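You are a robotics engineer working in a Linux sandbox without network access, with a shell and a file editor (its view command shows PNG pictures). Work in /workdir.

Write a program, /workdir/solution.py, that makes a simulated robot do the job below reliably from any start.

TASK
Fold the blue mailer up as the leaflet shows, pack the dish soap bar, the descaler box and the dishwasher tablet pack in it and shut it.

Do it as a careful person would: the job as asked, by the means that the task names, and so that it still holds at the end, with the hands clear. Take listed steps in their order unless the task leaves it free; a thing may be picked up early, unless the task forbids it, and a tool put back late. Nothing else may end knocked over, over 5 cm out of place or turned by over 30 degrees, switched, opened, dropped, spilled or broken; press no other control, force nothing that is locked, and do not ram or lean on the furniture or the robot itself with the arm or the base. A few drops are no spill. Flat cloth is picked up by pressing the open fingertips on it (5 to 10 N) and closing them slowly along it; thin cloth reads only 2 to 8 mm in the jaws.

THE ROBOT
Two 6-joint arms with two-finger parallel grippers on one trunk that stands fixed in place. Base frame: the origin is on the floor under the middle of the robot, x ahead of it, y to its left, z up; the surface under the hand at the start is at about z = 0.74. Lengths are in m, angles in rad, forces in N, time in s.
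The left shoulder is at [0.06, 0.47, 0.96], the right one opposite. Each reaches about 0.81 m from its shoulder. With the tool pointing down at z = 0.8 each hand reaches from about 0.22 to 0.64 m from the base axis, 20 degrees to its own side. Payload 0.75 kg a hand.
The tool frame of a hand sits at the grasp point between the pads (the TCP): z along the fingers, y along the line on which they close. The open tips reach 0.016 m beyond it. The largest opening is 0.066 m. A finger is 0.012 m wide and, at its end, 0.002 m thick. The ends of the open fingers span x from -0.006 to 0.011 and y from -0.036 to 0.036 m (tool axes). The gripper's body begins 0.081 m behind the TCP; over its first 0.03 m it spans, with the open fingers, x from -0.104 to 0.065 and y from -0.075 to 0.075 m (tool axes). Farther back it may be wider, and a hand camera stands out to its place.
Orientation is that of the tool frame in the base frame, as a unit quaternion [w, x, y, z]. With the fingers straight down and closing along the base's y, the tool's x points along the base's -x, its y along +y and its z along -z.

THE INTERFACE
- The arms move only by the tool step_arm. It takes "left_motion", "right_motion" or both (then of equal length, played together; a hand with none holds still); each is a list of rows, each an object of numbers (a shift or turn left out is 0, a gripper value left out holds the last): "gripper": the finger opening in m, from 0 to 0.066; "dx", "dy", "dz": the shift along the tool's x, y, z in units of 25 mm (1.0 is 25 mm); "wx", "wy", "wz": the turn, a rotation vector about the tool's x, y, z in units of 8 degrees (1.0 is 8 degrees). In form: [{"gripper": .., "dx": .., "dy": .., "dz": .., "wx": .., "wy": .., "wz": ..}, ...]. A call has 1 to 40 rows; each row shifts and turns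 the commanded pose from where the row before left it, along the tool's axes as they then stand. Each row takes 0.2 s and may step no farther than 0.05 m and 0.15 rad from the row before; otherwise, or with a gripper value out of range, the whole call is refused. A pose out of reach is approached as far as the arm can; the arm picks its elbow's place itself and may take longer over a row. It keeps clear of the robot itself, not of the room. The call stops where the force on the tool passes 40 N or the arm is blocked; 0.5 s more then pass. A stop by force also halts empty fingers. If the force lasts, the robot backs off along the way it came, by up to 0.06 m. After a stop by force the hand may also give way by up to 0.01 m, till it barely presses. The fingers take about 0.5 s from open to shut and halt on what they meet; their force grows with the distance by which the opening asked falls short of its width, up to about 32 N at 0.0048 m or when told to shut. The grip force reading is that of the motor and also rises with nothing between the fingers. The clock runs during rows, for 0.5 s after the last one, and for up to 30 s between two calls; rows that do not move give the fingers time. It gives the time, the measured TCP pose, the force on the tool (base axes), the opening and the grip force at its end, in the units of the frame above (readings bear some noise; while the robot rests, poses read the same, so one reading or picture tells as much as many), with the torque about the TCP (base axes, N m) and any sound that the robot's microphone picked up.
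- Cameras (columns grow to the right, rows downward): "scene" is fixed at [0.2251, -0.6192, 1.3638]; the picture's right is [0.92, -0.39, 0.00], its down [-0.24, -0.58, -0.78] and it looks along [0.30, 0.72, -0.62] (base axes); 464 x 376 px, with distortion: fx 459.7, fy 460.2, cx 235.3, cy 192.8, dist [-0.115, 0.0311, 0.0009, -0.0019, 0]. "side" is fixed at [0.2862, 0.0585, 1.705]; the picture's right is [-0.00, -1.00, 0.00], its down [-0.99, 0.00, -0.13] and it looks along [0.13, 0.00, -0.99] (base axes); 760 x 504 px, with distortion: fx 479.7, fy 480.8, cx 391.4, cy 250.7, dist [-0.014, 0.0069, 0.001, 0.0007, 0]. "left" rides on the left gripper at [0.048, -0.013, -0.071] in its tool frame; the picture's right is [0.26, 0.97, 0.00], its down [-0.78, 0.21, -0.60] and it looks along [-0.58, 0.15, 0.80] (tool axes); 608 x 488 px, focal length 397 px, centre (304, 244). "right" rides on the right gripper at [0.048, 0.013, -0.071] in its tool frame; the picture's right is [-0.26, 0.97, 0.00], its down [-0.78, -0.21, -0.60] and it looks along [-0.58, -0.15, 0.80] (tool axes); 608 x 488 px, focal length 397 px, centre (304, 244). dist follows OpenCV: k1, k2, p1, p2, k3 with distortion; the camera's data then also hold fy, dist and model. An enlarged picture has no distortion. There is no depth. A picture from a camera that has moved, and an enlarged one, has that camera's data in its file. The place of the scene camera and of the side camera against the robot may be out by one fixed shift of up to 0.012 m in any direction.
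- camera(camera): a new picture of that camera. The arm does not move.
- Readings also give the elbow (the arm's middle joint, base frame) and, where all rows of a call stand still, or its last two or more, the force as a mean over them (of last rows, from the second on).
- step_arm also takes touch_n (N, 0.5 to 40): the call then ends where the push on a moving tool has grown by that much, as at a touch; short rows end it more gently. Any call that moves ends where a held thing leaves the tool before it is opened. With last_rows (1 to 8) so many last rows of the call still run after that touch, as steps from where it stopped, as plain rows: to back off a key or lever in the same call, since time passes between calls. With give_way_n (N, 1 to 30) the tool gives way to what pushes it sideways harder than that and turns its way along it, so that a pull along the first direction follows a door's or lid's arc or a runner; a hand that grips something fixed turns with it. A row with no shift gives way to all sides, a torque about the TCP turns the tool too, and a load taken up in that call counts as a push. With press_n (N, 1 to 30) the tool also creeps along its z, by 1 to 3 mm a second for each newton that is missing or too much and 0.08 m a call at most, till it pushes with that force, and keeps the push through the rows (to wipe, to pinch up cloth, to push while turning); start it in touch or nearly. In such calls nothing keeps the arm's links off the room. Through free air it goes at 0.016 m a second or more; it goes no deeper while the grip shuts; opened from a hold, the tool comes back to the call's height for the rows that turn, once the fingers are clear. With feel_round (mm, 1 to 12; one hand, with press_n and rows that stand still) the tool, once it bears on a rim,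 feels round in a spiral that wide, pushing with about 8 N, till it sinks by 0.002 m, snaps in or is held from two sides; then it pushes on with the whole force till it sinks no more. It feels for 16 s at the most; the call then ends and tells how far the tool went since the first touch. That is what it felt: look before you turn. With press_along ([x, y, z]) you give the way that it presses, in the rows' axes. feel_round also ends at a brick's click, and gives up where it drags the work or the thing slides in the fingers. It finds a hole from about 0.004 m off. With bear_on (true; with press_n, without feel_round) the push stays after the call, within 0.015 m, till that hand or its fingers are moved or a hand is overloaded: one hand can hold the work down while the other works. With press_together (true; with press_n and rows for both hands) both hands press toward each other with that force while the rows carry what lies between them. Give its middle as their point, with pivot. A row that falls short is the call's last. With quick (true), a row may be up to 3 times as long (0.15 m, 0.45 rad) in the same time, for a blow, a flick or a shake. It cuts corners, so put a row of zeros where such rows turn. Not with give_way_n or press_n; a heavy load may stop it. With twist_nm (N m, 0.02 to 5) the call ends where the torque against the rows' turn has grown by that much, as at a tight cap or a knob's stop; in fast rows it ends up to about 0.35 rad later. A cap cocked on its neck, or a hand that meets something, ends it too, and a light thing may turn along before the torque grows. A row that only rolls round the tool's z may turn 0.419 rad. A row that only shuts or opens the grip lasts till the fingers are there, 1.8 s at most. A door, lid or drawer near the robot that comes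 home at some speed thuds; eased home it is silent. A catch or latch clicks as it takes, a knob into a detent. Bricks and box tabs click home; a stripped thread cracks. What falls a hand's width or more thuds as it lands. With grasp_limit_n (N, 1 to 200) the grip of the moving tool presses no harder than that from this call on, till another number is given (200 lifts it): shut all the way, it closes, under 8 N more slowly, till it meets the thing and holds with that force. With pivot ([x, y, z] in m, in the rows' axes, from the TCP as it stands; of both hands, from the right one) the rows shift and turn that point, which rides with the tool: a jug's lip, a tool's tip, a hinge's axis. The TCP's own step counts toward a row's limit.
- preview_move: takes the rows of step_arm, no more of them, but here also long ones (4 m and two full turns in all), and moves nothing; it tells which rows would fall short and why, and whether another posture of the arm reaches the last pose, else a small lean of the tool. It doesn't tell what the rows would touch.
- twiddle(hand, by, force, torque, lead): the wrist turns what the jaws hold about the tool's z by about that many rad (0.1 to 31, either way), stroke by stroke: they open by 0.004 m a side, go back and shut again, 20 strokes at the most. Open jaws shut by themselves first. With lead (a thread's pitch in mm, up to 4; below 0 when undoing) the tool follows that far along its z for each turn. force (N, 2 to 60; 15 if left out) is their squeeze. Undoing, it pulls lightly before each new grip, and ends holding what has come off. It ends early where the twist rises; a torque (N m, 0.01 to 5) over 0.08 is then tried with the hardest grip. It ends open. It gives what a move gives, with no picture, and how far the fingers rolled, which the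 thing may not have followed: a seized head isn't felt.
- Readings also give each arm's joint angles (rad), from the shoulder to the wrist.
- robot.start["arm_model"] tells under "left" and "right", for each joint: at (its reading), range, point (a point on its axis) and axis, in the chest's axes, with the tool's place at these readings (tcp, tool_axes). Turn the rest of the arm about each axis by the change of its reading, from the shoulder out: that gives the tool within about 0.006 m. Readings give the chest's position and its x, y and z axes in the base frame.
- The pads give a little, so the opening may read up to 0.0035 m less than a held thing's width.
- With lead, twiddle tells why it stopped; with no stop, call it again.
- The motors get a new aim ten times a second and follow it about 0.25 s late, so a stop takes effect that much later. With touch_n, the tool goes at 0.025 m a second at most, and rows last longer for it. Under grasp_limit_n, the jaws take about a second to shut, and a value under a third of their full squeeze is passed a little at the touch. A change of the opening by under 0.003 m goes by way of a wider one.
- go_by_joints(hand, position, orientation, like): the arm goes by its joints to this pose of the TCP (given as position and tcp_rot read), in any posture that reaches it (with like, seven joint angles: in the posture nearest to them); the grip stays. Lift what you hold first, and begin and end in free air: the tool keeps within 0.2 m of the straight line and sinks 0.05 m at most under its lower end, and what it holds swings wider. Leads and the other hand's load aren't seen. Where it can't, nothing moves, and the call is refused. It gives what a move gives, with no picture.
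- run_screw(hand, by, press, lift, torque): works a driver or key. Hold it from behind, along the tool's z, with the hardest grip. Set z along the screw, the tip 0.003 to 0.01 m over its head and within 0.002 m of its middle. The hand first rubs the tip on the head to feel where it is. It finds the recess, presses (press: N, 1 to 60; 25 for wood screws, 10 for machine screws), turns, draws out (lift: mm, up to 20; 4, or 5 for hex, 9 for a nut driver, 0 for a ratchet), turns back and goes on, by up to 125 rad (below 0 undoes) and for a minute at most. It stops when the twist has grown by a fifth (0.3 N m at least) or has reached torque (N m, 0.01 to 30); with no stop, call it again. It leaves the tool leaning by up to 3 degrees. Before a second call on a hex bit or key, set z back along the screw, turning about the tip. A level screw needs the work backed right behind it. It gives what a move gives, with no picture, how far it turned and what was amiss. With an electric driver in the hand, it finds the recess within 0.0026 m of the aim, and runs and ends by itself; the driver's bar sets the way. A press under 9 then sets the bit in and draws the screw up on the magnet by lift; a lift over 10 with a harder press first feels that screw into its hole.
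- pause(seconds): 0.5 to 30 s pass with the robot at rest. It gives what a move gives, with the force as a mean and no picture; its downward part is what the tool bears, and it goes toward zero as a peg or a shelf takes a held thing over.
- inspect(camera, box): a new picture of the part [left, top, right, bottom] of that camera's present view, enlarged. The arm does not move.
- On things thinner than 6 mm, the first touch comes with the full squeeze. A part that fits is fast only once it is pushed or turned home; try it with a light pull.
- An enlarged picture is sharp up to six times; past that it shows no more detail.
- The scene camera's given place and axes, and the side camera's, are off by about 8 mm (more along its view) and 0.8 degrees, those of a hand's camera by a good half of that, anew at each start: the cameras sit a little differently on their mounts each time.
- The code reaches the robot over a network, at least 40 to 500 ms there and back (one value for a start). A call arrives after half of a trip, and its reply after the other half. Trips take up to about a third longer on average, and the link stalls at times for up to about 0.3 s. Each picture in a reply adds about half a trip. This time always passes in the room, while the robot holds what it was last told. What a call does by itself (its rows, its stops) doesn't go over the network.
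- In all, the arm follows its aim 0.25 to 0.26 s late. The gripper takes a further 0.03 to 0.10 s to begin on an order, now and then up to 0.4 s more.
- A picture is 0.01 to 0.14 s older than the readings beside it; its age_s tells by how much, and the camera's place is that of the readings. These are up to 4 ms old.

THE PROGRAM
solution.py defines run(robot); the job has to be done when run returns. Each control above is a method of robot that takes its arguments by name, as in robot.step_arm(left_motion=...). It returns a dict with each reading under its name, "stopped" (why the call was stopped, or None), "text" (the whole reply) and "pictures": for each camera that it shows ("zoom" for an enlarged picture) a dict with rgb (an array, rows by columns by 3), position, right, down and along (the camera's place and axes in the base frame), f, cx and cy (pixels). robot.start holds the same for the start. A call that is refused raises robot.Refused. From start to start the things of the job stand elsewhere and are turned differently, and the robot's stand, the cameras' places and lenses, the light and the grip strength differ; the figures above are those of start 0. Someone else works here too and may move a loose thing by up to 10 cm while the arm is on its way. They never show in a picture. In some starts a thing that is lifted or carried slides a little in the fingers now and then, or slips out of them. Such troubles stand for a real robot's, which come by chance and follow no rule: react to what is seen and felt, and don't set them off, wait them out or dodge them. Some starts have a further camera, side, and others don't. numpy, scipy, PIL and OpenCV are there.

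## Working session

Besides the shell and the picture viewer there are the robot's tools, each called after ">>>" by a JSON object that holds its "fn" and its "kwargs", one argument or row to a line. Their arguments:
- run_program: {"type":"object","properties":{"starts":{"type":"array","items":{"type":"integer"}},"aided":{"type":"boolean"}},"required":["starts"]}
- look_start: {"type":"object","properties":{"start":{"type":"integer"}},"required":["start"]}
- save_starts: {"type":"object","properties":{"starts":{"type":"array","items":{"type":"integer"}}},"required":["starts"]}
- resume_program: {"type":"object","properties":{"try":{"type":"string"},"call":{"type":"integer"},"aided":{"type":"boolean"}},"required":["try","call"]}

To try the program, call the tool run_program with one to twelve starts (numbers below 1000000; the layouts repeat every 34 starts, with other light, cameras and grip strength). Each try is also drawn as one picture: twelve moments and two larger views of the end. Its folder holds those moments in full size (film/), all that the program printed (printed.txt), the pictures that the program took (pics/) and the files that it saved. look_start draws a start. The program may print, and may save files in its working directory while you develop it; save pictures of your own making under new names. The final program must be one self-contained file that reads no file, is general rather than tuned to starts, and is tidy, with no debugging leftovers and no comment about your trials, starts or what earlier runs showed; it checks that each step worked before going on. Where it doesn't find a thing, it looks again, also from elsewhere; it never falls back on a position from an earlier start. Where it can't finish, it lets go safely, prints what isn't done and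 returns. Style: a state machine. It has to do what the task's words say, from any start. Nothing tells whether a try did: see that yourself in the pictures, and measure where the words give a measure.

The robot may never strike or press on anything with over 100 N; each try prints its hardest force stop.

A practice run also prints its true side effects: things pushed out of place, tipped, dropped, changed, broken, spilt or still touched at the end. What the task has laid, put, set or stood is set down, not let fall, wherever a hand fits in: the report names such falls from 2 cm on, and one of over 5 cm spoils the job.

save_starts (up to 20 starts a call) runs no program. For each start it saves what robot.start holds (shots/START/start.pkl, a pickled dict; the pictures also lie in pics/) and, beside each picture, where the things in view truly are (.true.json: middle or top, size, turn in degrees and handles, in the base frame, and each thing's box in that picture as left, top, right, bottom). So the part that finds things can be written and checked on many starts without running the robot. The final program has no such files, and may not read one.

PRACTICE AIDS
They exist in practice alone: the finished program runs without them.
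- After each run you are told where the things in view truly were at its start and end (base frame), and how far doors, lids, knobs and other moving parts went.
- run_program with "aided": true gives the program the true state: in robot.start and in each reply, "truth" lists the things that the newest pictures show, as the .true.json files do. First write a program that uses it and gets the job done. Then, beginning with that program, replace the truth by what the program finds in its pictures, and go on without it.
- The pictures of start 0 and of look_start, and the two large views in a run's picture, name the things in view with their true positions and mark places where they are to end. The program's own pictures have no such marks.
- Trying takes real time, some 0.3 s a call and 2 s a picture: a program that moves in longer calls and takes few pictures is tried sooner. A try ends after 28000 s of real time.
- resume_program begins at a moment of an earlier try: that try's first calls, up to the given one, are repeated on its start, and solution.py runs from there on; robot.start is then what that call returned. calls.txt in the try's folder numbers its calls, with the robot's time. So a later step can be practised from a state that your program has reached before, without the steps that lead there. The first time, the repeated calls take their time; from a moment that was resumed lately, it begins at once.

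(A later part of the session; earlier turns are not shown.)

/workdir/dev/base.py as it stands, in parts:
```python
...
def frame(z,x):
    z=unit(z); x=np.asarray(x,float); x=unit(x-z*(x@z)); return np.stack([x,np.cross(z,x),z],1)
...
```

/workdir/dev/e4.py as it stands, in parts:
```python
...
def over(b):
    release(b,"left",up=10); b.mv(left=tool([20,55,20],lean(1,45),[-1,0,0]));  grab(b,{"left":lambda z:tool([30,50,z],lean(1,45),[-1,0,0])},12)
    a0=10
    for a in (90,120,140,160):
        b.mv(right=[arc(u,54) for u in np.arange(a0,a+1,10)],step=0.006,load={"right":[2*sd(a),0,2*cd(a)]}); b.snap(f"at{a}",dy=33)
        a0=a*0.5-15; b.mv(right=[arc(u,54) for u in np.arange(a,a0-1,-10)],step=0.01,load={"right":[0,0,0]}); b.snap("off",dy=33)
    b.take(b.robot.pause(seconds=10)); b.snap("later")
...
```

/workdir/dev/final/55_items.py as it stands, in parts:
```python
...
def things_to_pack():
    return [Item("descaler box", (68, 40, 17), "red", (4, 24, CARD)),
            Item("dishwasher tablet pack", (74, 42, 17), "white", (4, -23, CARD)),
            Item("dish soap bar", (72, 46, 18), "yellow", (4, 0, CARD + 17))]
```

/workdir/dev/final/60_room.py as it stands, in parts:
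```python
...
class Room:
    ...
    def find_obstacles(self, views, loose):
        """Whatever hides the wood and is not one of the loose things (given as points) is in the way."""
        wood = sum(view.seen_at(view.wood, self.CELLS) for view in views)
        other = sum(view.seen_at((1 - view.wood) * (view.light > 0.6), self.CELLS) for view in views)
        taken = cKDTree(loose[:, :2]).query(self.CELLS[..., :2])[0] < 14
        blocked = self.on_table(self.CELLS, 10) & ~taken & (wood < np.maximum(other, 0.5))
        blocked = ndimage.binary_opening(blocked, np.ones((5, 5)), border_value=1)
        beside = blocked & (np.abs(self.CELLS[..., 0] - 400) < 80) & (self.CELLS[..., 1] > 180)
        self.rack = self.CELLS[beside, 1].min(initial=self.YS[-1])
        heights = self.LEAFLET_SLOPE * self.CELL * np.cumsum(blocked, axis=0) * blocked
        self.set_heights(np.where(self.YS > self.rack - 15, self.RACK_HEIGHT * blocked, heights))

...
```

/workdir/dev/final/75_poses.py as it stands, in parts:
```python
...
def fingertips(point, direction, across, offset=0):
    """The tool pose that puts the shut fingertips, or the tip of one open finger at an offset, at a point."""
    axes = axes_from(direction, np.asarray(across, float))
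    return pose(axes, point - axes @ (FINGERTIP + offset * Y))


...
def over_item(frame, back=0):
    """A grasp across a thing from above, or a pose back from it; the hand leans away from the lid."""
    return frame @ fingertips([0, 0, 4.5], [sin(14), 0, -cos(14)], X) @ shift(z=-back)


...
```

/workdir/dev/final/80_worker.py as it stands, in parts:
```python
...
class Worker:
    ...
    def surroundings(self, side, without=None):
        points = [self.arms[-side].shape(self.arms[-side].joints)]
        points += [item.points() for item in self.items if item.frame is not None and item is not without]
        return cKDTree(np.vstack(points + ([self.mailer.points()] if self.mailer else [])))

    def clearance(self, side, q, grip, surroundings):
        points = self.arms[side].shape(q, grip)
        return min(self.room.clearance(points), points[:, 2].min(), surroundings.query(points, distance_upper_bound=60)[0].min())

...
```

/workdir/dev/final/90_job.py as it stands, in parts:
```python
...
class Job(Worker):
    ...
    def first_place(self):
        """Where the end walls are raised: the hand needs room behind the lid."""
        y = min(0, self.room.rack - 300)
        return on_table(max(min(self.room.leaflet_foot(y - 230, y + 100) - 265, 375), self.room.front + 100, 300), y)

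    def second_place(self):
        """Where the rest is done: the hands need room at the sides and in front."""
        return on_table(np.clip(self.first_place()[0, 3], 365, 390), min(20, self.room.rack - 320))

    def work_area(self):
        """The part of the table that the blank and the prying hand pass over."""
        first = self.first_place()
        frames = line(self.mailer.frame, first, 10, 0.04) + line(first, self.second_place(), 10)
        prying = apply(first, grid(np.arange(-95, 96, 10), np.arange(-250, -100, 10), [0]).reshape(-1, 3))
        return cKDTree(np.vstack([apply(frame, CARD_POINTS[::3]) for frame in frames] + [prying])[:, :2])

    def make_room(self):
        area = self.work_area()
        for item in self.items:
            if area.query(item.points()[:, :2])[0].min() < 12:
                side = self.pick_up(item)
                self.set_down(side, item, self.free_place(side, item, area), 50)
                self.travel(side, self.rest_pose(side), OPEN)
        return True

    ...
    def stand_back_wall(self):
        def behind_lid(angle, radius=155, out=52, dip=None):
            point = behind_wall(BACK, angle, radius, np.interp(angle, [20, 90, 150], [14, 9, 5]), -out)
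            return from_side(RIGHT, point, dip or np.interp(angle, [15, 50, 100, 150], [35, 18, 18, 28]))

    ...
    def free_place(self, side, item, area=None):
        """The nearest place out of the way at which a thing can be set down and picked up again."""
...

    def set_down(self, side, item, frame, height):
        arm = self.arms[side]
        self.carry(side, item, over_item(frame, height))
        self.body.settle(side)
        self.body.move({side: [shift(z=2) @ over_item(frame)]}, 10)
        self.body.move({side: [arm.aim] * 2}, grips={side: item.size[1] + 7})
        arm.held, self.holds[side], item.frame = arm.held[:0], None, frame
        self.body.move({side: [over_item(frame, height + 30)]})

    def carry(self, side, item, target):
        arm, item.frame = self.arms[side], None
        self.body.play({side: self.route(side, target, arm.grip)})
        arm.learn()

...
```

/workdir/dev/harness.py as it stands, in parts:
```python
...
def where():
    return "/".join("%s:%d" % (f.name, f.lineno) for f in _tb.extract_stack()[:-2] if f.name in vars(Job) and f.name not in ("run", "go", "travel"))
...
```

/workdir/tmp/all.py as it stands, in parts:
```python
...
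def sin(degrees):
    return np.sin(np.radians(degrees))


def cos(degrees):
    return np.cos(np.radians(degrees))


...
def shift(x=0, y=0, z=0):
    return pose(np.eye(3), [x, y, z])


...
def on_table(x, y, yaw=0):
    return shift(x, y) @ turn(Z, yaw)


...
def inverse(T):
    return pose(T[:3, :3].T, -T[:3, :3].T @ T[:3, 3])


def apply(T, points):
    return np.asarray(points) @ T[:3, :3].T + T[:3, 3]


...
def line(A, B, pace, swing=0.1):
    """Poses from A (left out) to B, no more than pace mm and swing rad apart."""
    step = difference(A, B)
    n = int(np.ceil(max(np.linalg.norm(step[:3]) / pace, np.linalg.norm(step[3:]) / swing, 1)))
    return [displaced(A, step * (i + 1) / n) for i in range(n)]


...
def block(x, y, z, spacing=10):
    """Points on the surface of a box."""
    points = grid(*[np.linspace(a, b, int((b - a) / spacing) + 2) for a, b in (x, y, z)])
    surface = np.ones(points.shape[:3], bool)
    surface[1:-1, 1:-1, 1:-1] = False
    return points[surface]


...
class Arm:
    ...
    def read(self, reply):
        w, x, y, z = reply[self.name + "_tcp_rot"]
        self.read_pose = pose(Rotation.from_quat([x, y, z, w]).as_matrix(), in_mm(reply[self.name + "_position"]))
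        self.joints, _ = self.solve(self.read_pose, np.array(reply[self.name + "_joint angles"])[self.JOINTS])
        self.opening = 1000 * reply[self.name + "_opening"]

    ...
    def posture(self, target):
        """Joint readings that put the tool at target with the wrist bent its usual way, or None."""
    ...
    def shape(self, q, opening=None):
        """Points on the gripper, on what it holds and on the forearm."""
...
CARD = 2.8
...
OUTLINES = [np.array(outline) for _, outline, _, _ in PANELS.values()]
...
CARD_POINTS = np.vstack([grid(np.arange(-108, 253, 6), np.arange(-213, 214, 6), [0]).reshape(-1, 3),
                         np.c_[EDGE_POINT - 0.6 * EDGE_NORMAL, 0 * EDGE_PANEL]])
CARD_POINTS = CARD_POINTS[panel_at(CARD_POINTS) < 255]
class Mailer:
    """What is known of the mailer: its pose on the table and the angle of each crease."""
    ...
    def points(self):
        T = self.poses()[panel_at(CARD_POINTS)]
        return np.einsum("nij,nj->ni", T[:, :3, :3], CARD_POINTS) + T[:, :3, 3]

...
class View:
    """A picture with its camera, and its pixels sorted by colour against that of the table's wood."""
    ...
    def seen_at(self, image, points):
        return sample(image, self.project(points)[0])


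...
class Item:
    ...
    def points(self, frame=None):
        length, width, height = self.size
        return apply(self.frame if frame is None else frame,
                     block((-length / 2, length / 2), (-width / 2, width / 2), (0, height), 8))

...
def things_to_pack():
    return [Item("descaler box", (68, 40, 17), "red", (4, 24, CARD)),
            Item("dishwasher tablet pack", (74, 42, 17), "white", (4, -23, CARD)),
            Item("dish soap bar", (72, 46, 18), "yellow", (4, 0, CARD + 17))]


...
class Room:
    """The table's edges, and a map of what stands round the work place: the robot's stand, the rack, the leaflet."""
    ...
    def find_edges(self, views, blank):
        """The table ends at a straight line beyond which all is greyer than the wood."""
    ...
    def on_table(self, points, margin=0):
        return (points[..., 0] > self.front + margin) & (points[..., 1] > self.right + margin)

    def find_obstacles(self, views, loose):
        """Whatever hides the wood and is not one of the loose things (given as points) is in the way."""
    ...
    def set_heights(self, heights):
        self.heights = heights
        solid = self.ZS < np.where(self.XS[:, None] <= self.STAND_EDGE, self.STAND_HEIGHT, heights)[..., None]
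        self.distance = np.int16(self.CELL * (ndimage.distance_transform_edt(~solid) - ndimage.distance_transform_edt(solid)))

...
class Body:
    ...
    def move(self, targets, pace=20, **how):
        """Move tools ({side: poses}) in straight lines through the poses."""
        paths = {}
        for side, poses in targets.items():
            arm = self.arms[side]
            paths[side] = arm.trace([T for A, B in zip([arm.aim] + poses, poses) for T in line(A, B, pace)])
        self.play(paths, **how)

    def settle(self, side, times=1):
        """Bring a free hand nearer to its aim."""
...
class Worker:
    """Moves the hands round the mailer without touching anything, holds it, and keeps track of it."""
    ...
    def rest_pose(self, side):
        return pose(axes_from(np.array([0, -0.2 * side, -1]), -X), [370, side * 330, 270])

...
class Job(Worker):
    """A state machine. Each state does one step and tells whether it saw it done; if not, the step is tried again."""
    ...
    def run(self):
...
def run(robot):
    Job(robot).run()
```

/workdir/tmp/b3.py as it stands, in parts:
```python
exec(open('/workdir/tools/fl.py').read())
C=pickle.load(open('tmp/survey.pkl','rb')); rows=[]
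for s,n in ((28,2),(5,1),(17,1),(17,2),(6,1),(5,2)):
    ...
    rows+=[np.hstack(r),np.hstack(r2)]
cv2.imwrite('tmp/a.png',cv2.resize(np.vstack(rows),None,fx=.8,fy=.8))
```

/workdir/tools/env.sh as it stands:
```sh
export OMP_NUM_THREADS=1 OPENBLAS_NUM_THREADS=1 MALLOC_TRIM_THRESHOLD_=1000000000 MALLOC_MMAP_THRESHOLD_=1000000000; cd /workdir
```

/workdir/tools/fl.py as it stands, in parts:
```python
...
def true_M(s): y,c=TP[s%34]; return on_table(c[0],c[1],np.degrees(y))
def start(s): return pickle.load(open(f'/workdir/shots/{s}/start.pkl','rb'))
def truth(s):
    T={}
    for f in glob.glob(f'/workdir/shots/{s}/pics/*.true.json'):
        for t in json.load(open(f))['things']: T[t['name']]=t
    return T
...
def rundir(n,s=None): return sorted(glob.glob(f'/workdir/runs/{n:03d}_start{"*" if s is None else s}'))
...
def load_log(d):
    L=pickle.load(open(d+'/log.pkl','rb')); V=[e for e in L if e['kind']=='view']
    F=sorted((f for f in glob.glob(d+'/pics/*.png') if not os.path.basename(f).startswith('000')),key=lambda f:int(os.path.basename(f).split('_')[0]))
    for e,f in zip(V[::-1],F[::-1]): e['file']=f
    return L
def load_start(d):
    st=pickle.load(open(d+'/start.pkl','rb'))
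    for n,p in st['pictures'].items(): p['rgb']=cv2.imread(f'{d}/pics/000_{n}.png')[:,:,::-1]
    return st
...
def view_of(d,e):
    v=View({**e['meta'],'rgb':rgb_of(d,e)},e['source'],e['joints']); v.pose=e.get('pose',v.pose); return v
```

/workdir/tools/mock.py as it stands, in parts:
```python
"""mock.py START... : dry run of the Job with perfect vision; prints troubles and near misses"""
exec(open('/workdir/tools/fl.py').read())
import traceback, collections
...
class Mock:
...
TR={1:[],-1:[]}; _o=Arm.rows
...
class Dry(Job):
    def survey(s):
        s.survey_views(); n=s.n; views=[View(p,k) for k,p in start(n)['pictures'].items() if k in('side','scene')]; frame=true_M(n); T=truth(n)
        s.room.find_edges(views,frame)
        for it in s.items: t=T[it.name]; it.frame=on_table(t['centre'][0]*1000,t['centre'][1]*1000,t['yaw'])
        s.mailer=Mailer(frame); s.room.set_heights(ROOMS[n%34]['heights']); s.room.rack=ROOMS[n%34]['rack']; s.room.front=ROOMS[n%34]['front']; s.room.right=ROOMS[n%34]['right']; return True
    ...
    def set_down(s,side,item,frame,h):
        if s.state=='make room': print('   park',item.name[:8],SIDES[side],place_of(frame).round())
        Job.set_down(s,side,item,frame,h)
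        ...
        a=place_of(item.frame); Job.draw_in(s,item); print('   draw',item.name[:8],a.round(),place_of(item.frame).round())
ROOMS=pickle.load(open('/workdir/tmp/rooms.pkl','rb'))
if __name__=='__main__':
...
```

```bash
cd /workdir; . tools/env.sh; cat > tmp/c1.py <<'E'
exec(open('/workdir/tools/fl.py').read())
C=pickle.load(open('tmp/survey.pkl','rb')); ROOMS={}; ims=[]
for s in range(34):
    T=truth(s); M=true_M(s); its=things_to_pack()
    for it in its: t=T[it.name]; it.frame=on_table(t['centre'][0]*1000,t['centre'][1]*1000,t['yaw'])
    loose=np.vstack([Mailer(M).points()]+[i.points() for i in its]); R=Room()
    if s in C:
        d=rundir(64,s)[0]; L=[e for e in load_log(d) if e['kind']=='view']; V=[]
        for e,p in zip(L,C[s][0]): v=view_of(d,e); v.pose=p; V.append(v)
        R.find_edges(V,M); R.find_obstacles(V,loose)
    else:
        V=[View(p,n) for n,p in start(s)['pictures'].items() if n in('side','scene')]; R.find_edges(V,M)
        wood=sum(v.seen_at(v.wood,R.CELLS) for v in V)
        taken=cKDTree(loose[:,:2]).query(R.CELLS[...,:2])[0]<24
        blocked=R.on_table(R.CELLS,10)&~taken&(wood<0.5)&((R.CELLS[...,0]>530)|(R.CELLS[...,1]>235))
        blocked=ndimage.binary_opening(blocked,np.ones((7,7)),border_value=1)
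        beside=blocked&(np.abs(R.CELLS[...,0]-400)<80)&(R.CELLS[...,1]>180); R.rack=R.CELLS[beside,1].min(initial=560)
        h=2*5*np.cumsum(blocked,axis=0)*blocked; R.set_heights(np.where(R.YS>R.rack-15,120*blocked,h))
    ROOMS[s]=dict(heights=R.heights,rack=R.rack,front=R.front,right=R.right)
    im=np.zeros(R.heights.shape+(3,),np.uint8)+np.uint8(60*R.on_table(R.CELLS))[...,None]; im[R.heights>0]=(0,0,200)
    c=np.int32(np.rint((loose[:,:2]-[100,-560])/5)); im[c[:,0],c[:,1]]=(255,150,0)
    im=np.ascontiguousarray(im[::-1,::-1]); cv2.putText(im,str(s)+'*'*(s in C),(3,135),0,.5,(255,255,255)); ims.append(im)
pickle.dump(ROOMS,open('tmp/rooms.pkl','wb')); ims+=[0*im]*2
cv2.imwrite('tmp/a.png',np.vstack([np.hstack(ims[i:i+6]) for i in range(0,36,6)]))
E
python3 tmp/c1.py
```

```text
(no output)
```

View /workdir/tmp/a.png

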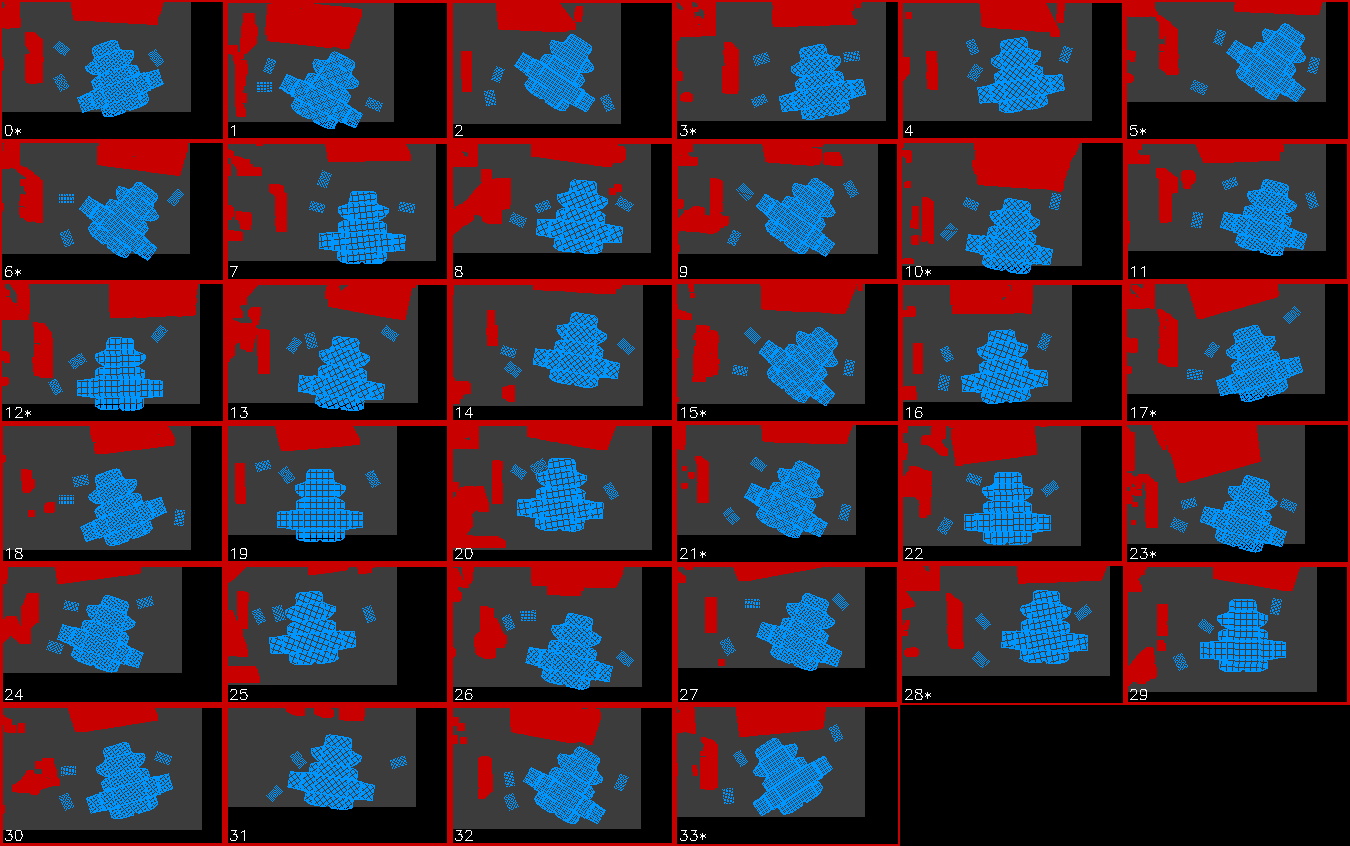

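```bash
cd /workdir; . tools/env.sh; sed -i 's/        blocked = ndimage.binary_opening(blocked, np.ones((5, 5)), border_value=1)/        blocked \&= ndimage.binary_opening(blocked, np.ones((5, 5)), border_value=1)/' dev/final/60_room.py; sed -i 's/blocked=ndimage.binary_opening(blocked,np.ones((7,7))/blocked\&=ndimage.binary_opening(blocked,np.ones((7,7))/' tmp/c1.py; python3 tmp/c1.py; V=1 timeout 500 python3 tools/mock.py 0
```

```text
start 0 [348. -39.  19.] front 240 right -395 rack 350.0
   survey the table True 52s cpu 3.1
make room: there is no free place for the dishwasher tablet pack
   make room False 10s cpu 10.1
   GAVE UP at make room
   first [375.   0.   0.] second [375.  20.   0.] cal 0 calls 19 pics 14 t 63 cpu 13
```

```bash
cd /workdir; . tools/env.sh; python3 - <<'E'
import re
p='dev/final/80_worker.py'; s=open(p).read()
s=s.replace("        return min(self.room.clearance(points), points[:, 2].min(), surroundings.query(points, distance_upper_bound=60)[0].min())",
"        nearest = surroundings.query(points, distance_upper_bound=60)[0].min()\n        return min(self.room.clearance(points), points[:, 2].min() + 3, nearest)")
open(p,'w').write(s)
E
V=1 timeout 500 python3 tools/mock.py 0
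```

```text
start 0 [348. -39.  19.] front 240 right -395 rack 350.0
   survey the table True 52s cpu 1.9
   park dishwash right [ 540. -225.    0.]
   park dish soa left [360. 285.   0.]
   make room True 58s cpu 1.4
   lay the blank straight True 25s cpu 0.5
   calibrate True 98s cpu 2.9
   lift the front wall True 49s cpu 0.7
   lift the back wall True 32s cpu 0.4
   stand the back wall up True 48s cpu 0.8
   stand the front wall up True 33s cpu 0.8
   fold the right ears in True 72s cpu 1.2
   raise the right wall True 31s cpu 0.5
   lock the right wall True 49s cpu 1.0
   fold the left ears in True 57s cpu 1.6
   raise the left wall True 31s cpu 0.8
   lock the left wall True 29s cpu 0.5
   pack the descaler box True 47s cpu 1.9
pack the tablet pack: the right hand has no free way to [355.  -3.  90.]
   pack the tablet pack False 27s cpu 1.1
   GAVE UP at pack the tablet pack
   first [375.   0.   0.] second [375.  20.   0.] cal 28 calls 252 pics 137 t 745 cpu 17
     fold the right ears in fold_ears item 2
     fold the left ears in fold_ears rack 4
     fold the left ears in fold_ears item 2
```

```bash
cd /workdir; . tools/env.sh; cat > tmp/c2.py <<'E'
import sys; sys.argv=['x']; __name__='m'
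exec(open('/workdir/tools/mock.py').read())
PTS=[]; _sa=Mock.step_arm
def sa(s,**kw):
    j=s.job
    if j.mailer and not any(f.name in('travel','pick_up','set_down') for f in traceback.extract_stack()) and j.state not in('lay the blank straight',):
        for side,a in j.arms.items():
            for q in TR[side][:len(kw.get(a.name+'_motion',[]))]: PTS.append((j.state,apply(inverse(j.mailer.frame),a.shape(q))))
    return _sa(s,**kw)
Mock.step_arm=sa
Dry.pack=lambda s,i:True
n=0; m=Mock(n); j=m.job=Dry(m); j.n=n; j.run()
ims=[]
for st in Job.STATES:
    P=[p for s,p in PTS if s==st]
    if not P: continue
    P=np.vstack(P); o=[]
    for z in (28,85,125): 
        Q=P[P[:,2]<z]; o.append('z<%d x %d..%d y %d..%d'%(z,Q[:,0].min(),Q[:,0].max(),Q[:,1].min(),Q[:,1].max()) if len(Q) else '-')
    print(st,'|',*o,sep=' ')
for grp in (list(Job.STATES)[4:8],list(Job.STATES)[8:]):
    P=np.vstack([p for s,p in PTS if s in grp]); H=np.full((140,180),255.); c=np.int32((P[:,:2]+[350,450])/5); ok=(c>=0).all(1)&(c<[140,180]).all(1); np.minimum.at(H,tuple(c[ok].T),P[ok,2])
    H=ndimage.minimum_filter(H,3); im=np.zeros((140,180,3),np.uint8)
    for z,col in((200,(60,60,60)),(125,(0,120,0)),(85,(0,160,200)),(28,(0,0,255))): im[H<z]=col
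    im=cv2.resize(im[::-1,::-1],None,fx=4,fy=4,interpolation=0)
    for g in range(-400,401,100):
        cv2.line(im,(int((450-g)*.8),0),(int((450-g)*.8),560),(120,120,120)); cv2.line(im,(0,int((350-g)*.8)),(720,int((350-g)*.8)),(120,120,120))
    for o in OUTLINES: cv2.polylines(im,[np.int32(([450,350]-o[:,::-1])*.8)],True,(255,200,0))
    ims.append(im)
cv2.imwrite('tmp/a.png',np.hstack(ims))
E
python3 tmp/c2.py
```

```text
   park dishwash right [ 540. -225.    0.]
   park dish soa left [360. 285.   0.]
lift the front wall | z<28 x -119..45 y -242..28 z<85 x -157..58 y -278..109 z<125 x -157..80 y -304..109
lift the back wall | z<28 x 48..128 y -242..-74 z<85 x 10..203 y -278..-37 z<125 x 10..203 y -304..-37
stand the back wall up | z<28 x -46..226 y -282..165 z<85 x -75..305 y -309..251 z<125 x -75..305 y -346..259
stand the front wall up | z<28 x -102..-3 y 18..25 z<85 x -140..5 y -3..47 z<125 x -206..13 y -53..96
fold the right ears in | z<28 x -126..174 y -255..165 z<85 x -169..218 y -308..262 z<125 x -170..228 y -318..273
raise the right wall | - z<85 x -74..0 y -345..174 z<125 x -143..35 y -365..174
lock the right wall | z<28 x -20..-1 y -108..-47 z<85 x -133..0 y -243..-14 z<125 x -139..35 y -275..5
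fold the left ears in | z<28 x -126..174 y 56..255 z<85 x -169..218 y -149..308 z<125 x -170..228 y -165..318
raise the left wall | - z<85 x -93..0 y -174..299 z<125 x -136..35 y -210..358
lock the left wall | z<28 x -20..-1 y 47..108 z<85 x -133..0 y 14..243 z<125 x -139..35 y -5..275
fold the left wing | - z<85 x -38..128 y 136..306 z<125 x -127..160 y -257..333
fold the right wing | - z<85 x -38..128 y -306..-136 z<125 x -127..160 y -333..253
shut the lid | - z<85 x -86..31 y -29..226 z<125 x -137..96 y -93..271
```

View /workdir/tmp/a.png

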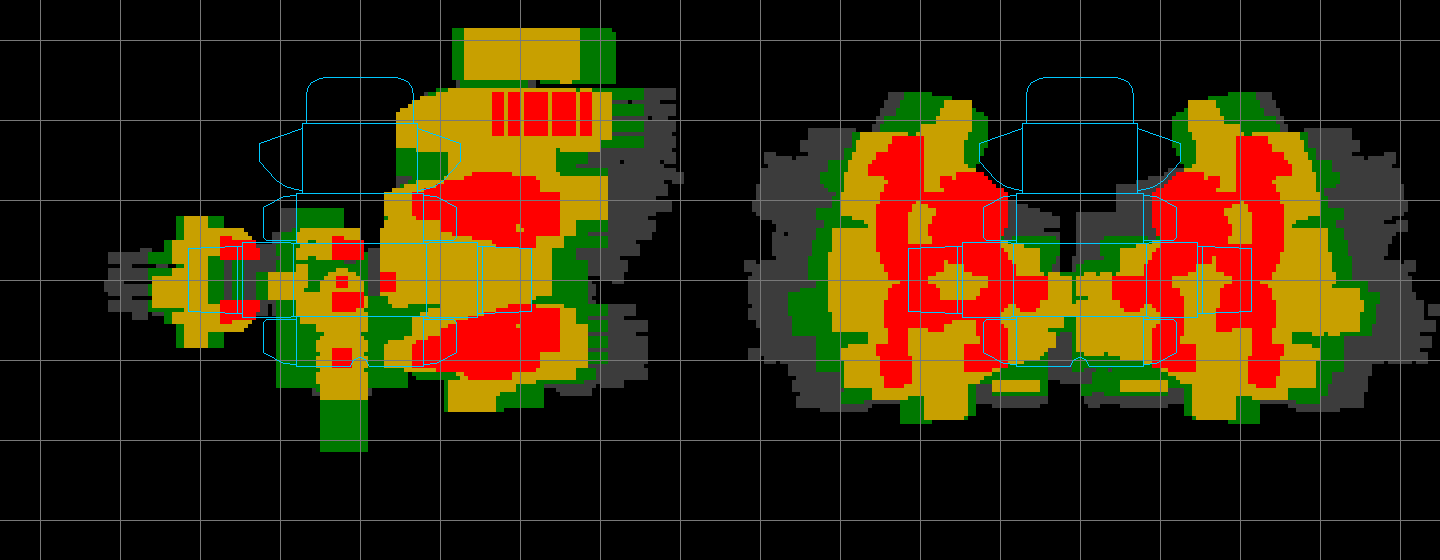

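```bash
cd /workdir; . tools/env.sh; python3 - <<'E'
p='dev/final/90_job.py'; s=open(p).read()
a=s.index("    def work_area(self):"); b=s.index("    def make_room(self):")
s=s[:a]+'''    def work_area(self):
        """The part of the table that the blank and the hands pass over."""
        first, second = self.first_place(), self.second_place()
        frames = line(self.mailer.frame, first, 10, 0.04) + line(first, second, 10)
        points = [apply(frame, CARD_POINTS[::3]) for frame in frames]
        points += [apply(first, block((-120, 130), (-242, 0), (0, 0))), apply(second, block((-125, 170), (-250, 250), (0, 0)))]
        return cKDTree(np.vstack(points)[:, :2])

'''+s[b:]
s=s.replace("dip or np.interp(angle, [15, 50, 100, 150], [35, 18, 18, 28]))","dip or np.interp(angle, [15, 50, 100, 150], [41, 18, 18, 28]))")
open(p,'w').write(s)
E
cat > tmp/c3.py <<'E'
import sys; sys.argv=['x']; __name__='m'
exec(open('/workdir/tools/mock.py').read())
_r=Worker.route
def route(s,side,target,grip):
    try: return _r(s,side,target,grip)
    except Trouble:
        a=s.arms[side]; around=s.surroundings(side)
        for nm,q in (('from',a.goal),('rest',a.posture(s.rest_pose(side))),('up',a.posture(shift(z=130)@target)),('to',a.posture(target))):
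            if q is None: print(nm,None); continue
            P=a.shape(q,grip); print(nm,np.degrees(q).round(),s.room.clearance(P),P[:,2].min(),around.query(P)[0].min())
        raise
Worker.route=route
n=0; m=Mock(n); j=m.job=Dry(m); j.n=n; j.run()
E
python3 tmp/c3.py
```

```text
   park descaler left [330. 330.  30.]
   park dishwash right [ 540. -285.   30.]
   park dish soa left [300. 420. -60.]
from [ 20.  35.  92.   4.  39. 167.] 113.5 34.99997899967384 140.59606173453528
rest [ 18.  -5. 106.  11.  76.  15.] 219.5 237.1335766350798 244.81409231616266
up [  62.   37.   55.  -13.   82. -117.] 192.5 200.72064653502505 21.218277974733827
to [  62.   44.   69.  -14.   62. -112.] 89.5 70.72069987696995 7.320724856291701
pack the tablet pack: the right hand has no free way to [355.  -3.  90.]
   GAVE UP at pack the tablet pack
```

```bash
cd /workdir; . tools/env.sh; python3 - <<'E'
p='dev/final/90_job.py'; s=open(p).read()
a=s.index("    def set_down(self"); b=s.index("    def carry(self")
s=s[:a]+'''    def set_down(self, side, item, frame, height):
        arm, above = self.arms[side], shift(z=height) @ over_item(frame)
        approach = shift(*25 * (Z - frame[:3, 0])) @ above
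        self.carry(side, item, approach)
        self.body.move({side: [above]})
        self.body.settle(side)
        self.body.move({side: [shift(z=3) @ over_item(frame)]}, 10)
        self.body.move({side: [arm.aim] * 2}, grips={side: item.size[1] + 7})
        arm.held, self.holds[side], item.frame = arm.held[:0], None, frame
        self.body.move({side: [above, approach]})

'''+s[b:]
s=s.replace("self.free_place(side, item, area), 50)","self.free_place(side, item, area), 25)")
open(p,'w').write(s)
p='dev/final/75_poses.py'; s=open(p).read()
s=s.replace("fingertips([0, 0, 4.5], [sin(14), 0, -cos(14)], X)","fingertips([0, 0, 5], [sin(15), 0, -cos(15)], X)")
open(p,'w').write(s)
p='dev/final/55_items.py'; s=open(p).read()
s=s.replace("(4, 24, CARD)","(2, 24, CARD)").replace("(4, -23, CARD)","(2, -23, CARD)").replace("(4, 0, CARD + 17)","(2, 0, CARD + 17)")
open(p,'w').write(s)
E
(timeout 570 python3 tools/mock.py $(seq 0 2 16) > tmp/m0.txt 2>&1 &  timeout 570 python3 tools/mock.py $(seq 1 2 17) > tmp/m1.txt 2>&1; wait); cat tmp/m0.txt tmp/m1.txt
```

```text
start 0 [348. -39.  19.] front 240 right -395 rack 350.0
   park descaler left [330. 330.  30.]
   park dishwash right [ 540. -285.   30.]
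   park dish soa left [300. 420. -60.]
   first [375.   0.   0.] second [375.  20.   0.] cal 28 calls 352 pics 184 t 1029 cpu 23
     fold the left ears in fold_ears rack 4
     fold the left wing fold_wing rack -8
start 2 [390.  39. -33.] front 180 right -295 rack 455.0
make room: there is no free place for the dishwasher tablet pack
   GAVE UP at make room
   first [375.   0.   0.] second [375.  20.   0.] cal 0 calls 19 pics 14 t 60 cpu 4
start 4 [358. -42.   9.] front 195 right -400 rack 375.0
   park descaler left [585. 195. -90.]
   park dishwash right [ 540. -285.    0.]
   park dish soa left [585. 300.  90.]
   first [355.   0.   0.] second [365.  20.   0.] cal 30 calls 354 pics 186 t 1040 cpu 24
     stand the back wall up stand_back_wall leaflet -8
     fold the left wing fold_wing rack 2
start 6 [365. -29. -37.] front 235 right -390 rack 350.0
   park descaler left [345. 330.  90.]
   park dish soa left [315. 435. -60.]
   first [375.   0.   0.] second [375.  20.   0.] cal 28 calls 340 pics 184 t 991 cpu 24
     stand the back wall up stand_back_wall leaflet -8
     fold the left wing fold_wing rack -8
start 8 [353. -85.  -5.] front 240 right -445 rack 265.0
   park descaler left [315. 255.  30.]
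   park dishwash right [ 480. -360.    0.]
   park dish soa left [315. 345.  30.]
lock the right wall: the right arm cannot reach [ 352. -266.  106.]
   GAVE UP at lock the right wall
   first [340. -35.   0.] second [365. -55.   0.] cal 28 calls 191 pics 101 t 548 cpu 15
     lift the front wall lift_wall plate 8
     stand the back wall up stand_back_wall leaflet -10
     fold the right ears in fold_ears leaflet 4
start 10 [258.  16. -10.] front 175 right -350 rack 395.0
   park descaler left [585. 240. -90.]
   park dishwash right [ 495. -285.    0.]
   park dish soa left [345. 330.  90.]
   first [300.   0.   0.] second [365.  20.   0.] cal 31 calls 353 pics 187 t 1026 cpu 27
     lift the front wall lift_wall plate -8
     stand the back wall up stand_back_wall leaflet -20
     stand the front wall up stand_front_wall plate 2
     stand the front wall up overbend plate -8
start 12 [270. -37.  -1.] front 190 right -440 rack 300.0
   park dishwash right [ 540. -315.    0.]
   park dish soa left [585. 150. -90.]
pack the descaler box: the left arm cannot reach [239. 318. 120.]
   GAVE UP at pack the descaler box
   first [360.   0.   0.] second [365. -20.   0.] cal 25 calls 230 pics 128 t 662 cpu 18
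     stand the back wall up stand_back_wall leaflet -8
     fold the left ears in fold_ears rack 2
     raise the left wall raise_side rack -22
start 14 [394. -69. -10.] front 180 right -405 rack 545.0
   park descaler left [420. 330. -30.]
   park dish soa left [315. 375.  30.]
   first [375.   0.   0.] second [375.  20.   0.] cal 29 calls 342 pics 185 t 1015 cpu 28
     make room carry leaflet -8
     make room set_down leaflet -8
     make room make_room leaflet 2
     fold the left ears in fold_ears leaflet -28
     raise the left wall raise_side leaflet -14
     lock the left wall lock_side leaflet -12
     pack the soap bar pick_up leaflet 4
     fold the left wing fold_wing leaflet -18
     fold the left wing look leaflet -10
     shut the lid shut leaflet 2
start 16 [308.  38.   4.] front 200 right -300 rack 450.0
make room: there is no free place for the dishwasher tablet pack
   GAVE UP at make room
   first [375.   0.   0.] second [375.  20.   0.] cal 0 calls 19 pics 14 t 63 cpu 5
start 1 [297.  82. -28.] front 190 right -285 rack 450.0
   park dishwash right [ 585. -180.   90.]
   first [300.   0.   0.] second [365.  20.   0.] cal 32 calls 331 pics 187 t 981 cpu 23
     lift the front wall lift_wall plate -8
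     stand the front wall up stand_front_wall plate 2
     stand the front wall up overbend plate -8
start 3 [ 325. -175.   12.] front 195 right -495 rack 245.0
   park descaler left [255. 240.  90.]
   park dishwash right [ 525. -375.    0.]
make room: the left arm cannot reach [466. 162. 121.]
   GAVE UP at make room
   first [375. -55.   0.] second [375. -75.   0.] cal 0 calls 36 pics 14 t 105 cpu 3
start 5 [ 447. -143.  -35.] front 290 right -445 rack 295.0
make room: the left arm cannot reach [574. 118. 120.]
   GAVE UP at make room
   first [390.  -5.   0.] second [390. -25.   0.] cal 0 calls 14 pics 14 t 52 cpu 1
start 7 [ 298. -124.   -1.] front 200 right -495 rack 255.0
   park descaler left [285. 255.  60.]
   park dishwash right [ 465. -360.    0.]
lock the right wall: the right arm cannot reach [ 362. -276.  106.]
   GAVE UP at lock the right wall
   first [375. -45.   0.] second [375. -65.   0.] cal 27 calls 178 pics 100 t 510 cpu 10
start 9 [381. -39. -36.] front 235 right -455 rack 295.0
make room: the left arm cannot reach [278. 299. 120.]
   GAVE UP at make room
   first [375.  -5.   0.] second [375. -25.   0.] cal 0 calls 14 pics 14 t 52 cpu 1
start 11 [ 354. -131.  -15.] front 250 right -445 rack 330.0
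make room: the left arm cannot reach [550.  70. 120.]
   GAVE UP at make room
   first [375.   0.   0.] second [375.  10.   0.] cal 0 calls 14 pics 14 t 52 cpu 1
start 13 [274. -19.  -6.] front 195 right -405 rack 340.0
   park descaler left [285. 345.  60.]
   park dishwash right [ 555. -285.    0.]
   park dish soa left [585. 180. -90.]
   first [365.   0.   0.] second [365.  20.   0.] cal 28 calls 352 pics 184 t 1027 cpu 19
     stand the back wall up stand_back_wall leaflet -12
     fold the left ears in fold_ears rack 2
     raise the left wall raise_side rack -12
     fold the left wing fold_wing rack -8
start 15 [347. -48. -39.] front 190 right -390 rack 340.0
   park descaler left [285. 330.  90.]
make room: there is no free place for the dish soap bar
   GAVE UP at make room
   first [375.   0.   0.] second [375.  20.   0.] cal 0 calls 30 pics 14 t 83 cpu 5
start 17 [ 331. -111.   16.] front 240 right -440 rack 300.0
make room: the left arm cannot reach [424. 161. 120.]
   GAVE UP at make room
   first [375.   0.   0.] second [375. -20.   0.] cal 0 calls 14 pics 14 t 52 cpu 2
```

```bash
cd /workdir; . tools/env.sh; python3 - <<'E'
import sys; sys.path.insert(0,'tools')
from fl import *
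ims=[]
for s in (0,3,7,9,12,14,28,22):
    ims.append(start(s)['pictures']['scene']['rgb'][:,:,::-1].copy()); cv2.putText(ims[-1],str(s),(5,20),0,.7,(0,0,255),2)
cv2.imwrite('tmp/a.png',np.vstack([np.hstack(ims[i:i+4]) for i in (0,4)]))
for s in range(34):
    T=truth(s); print(s,[(n,np.int32(np.array(t['centre'])*1000).tolist(),t.get('size')) for n,t in T.items() if 'mailer' not in n and n[:4] not in('dish','desc')])
E
```

```text
0 [('vent tube', [492, 375, 800], [0.035, 0.035, 0.1])]
1 [('vent tube', [462, 475, 800], [0.035, 0.035, 0.1])]
2 [('vent tube', [512, 475, 800], [0.035, 0.035, 0.1])]
3 []
4 [('vent tube', [372, 375, 800], [0.035, 0.035, 0.1]), ('bottle teat', [352, 465, 758], [0.036, 0.036, 0.036])]
5 []
6 [('vent tube', [422, 375, 800], [0.035, 0.035, 0.1])]
7 [('vent tube', [512, 275, 800], [0.035, 0.035, 0.1])]
8 [('vent tube', [492, 325, 800], [0.035, 0.035, 0.1])]
9 []
10 [('vent tube', [462, 425, 800], [0.035, 0.035, 0.1])]
11 []
12 [('vent tube', [512, 325, 800], [0.035, 0.035, 0.1])]
13 [('vent tube', [442, 375, 800], [0.035, 0.035, 0.1])]
14 [('vent tube', [612, 375, 800], [0.035, 0.035, 0.1]), ('bottle teat', [452, 465, 758], [0.036, 0.036, 0.036])]
15 []
16 [('vent tube', [322, 475, 800], [0.035, 0.035, 0.1])]
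17 [('vent tube', [422, 325, 800], [0.035, 0.035, 0.1])]
18 []
19 [('vent tube', [562, 475, 800], [0.035, 0.035, 0.1]), ('bottle teat', [402, 565, 758], [0.036, 0.036, 0.036])]
20 [('vent tube', [492, 325, 800], [0.035, 0.035, 0.1])]
21 [('vent tube', [492, 425, 800], [0.035, 0.035, 0.1])]
22 [('vent tube', [512, 425, 800], [0.035, 0.035, 0.1])]
23 [('vent tube', [322, 425, 800], [0.035, 0.035, 0.1])]
24 [('vent tube', [422, 425, 800], [0.035, 0.035, 0.1])]
25 [('vent tube', [542, 475, 800], [0.035, 0.035, 0.1])]
26 []
27 [('vent tube', [472, 375, 800], [0.035, 0.035, 0.1])]
28 [('vent tube', [492, 275, 800], [0.035, 0.035, 0.1])]
29 []
30 [('vent tube', [422, 325, 800], [0.035, 0.035, 0.1])]
31 [('vent tube', [542, 375, 800], [0.035, 0.035, 0.1])]
32 [('vent tube', [512, 375, 800], [0.035, 0.035, 0.1])]
33 []
```

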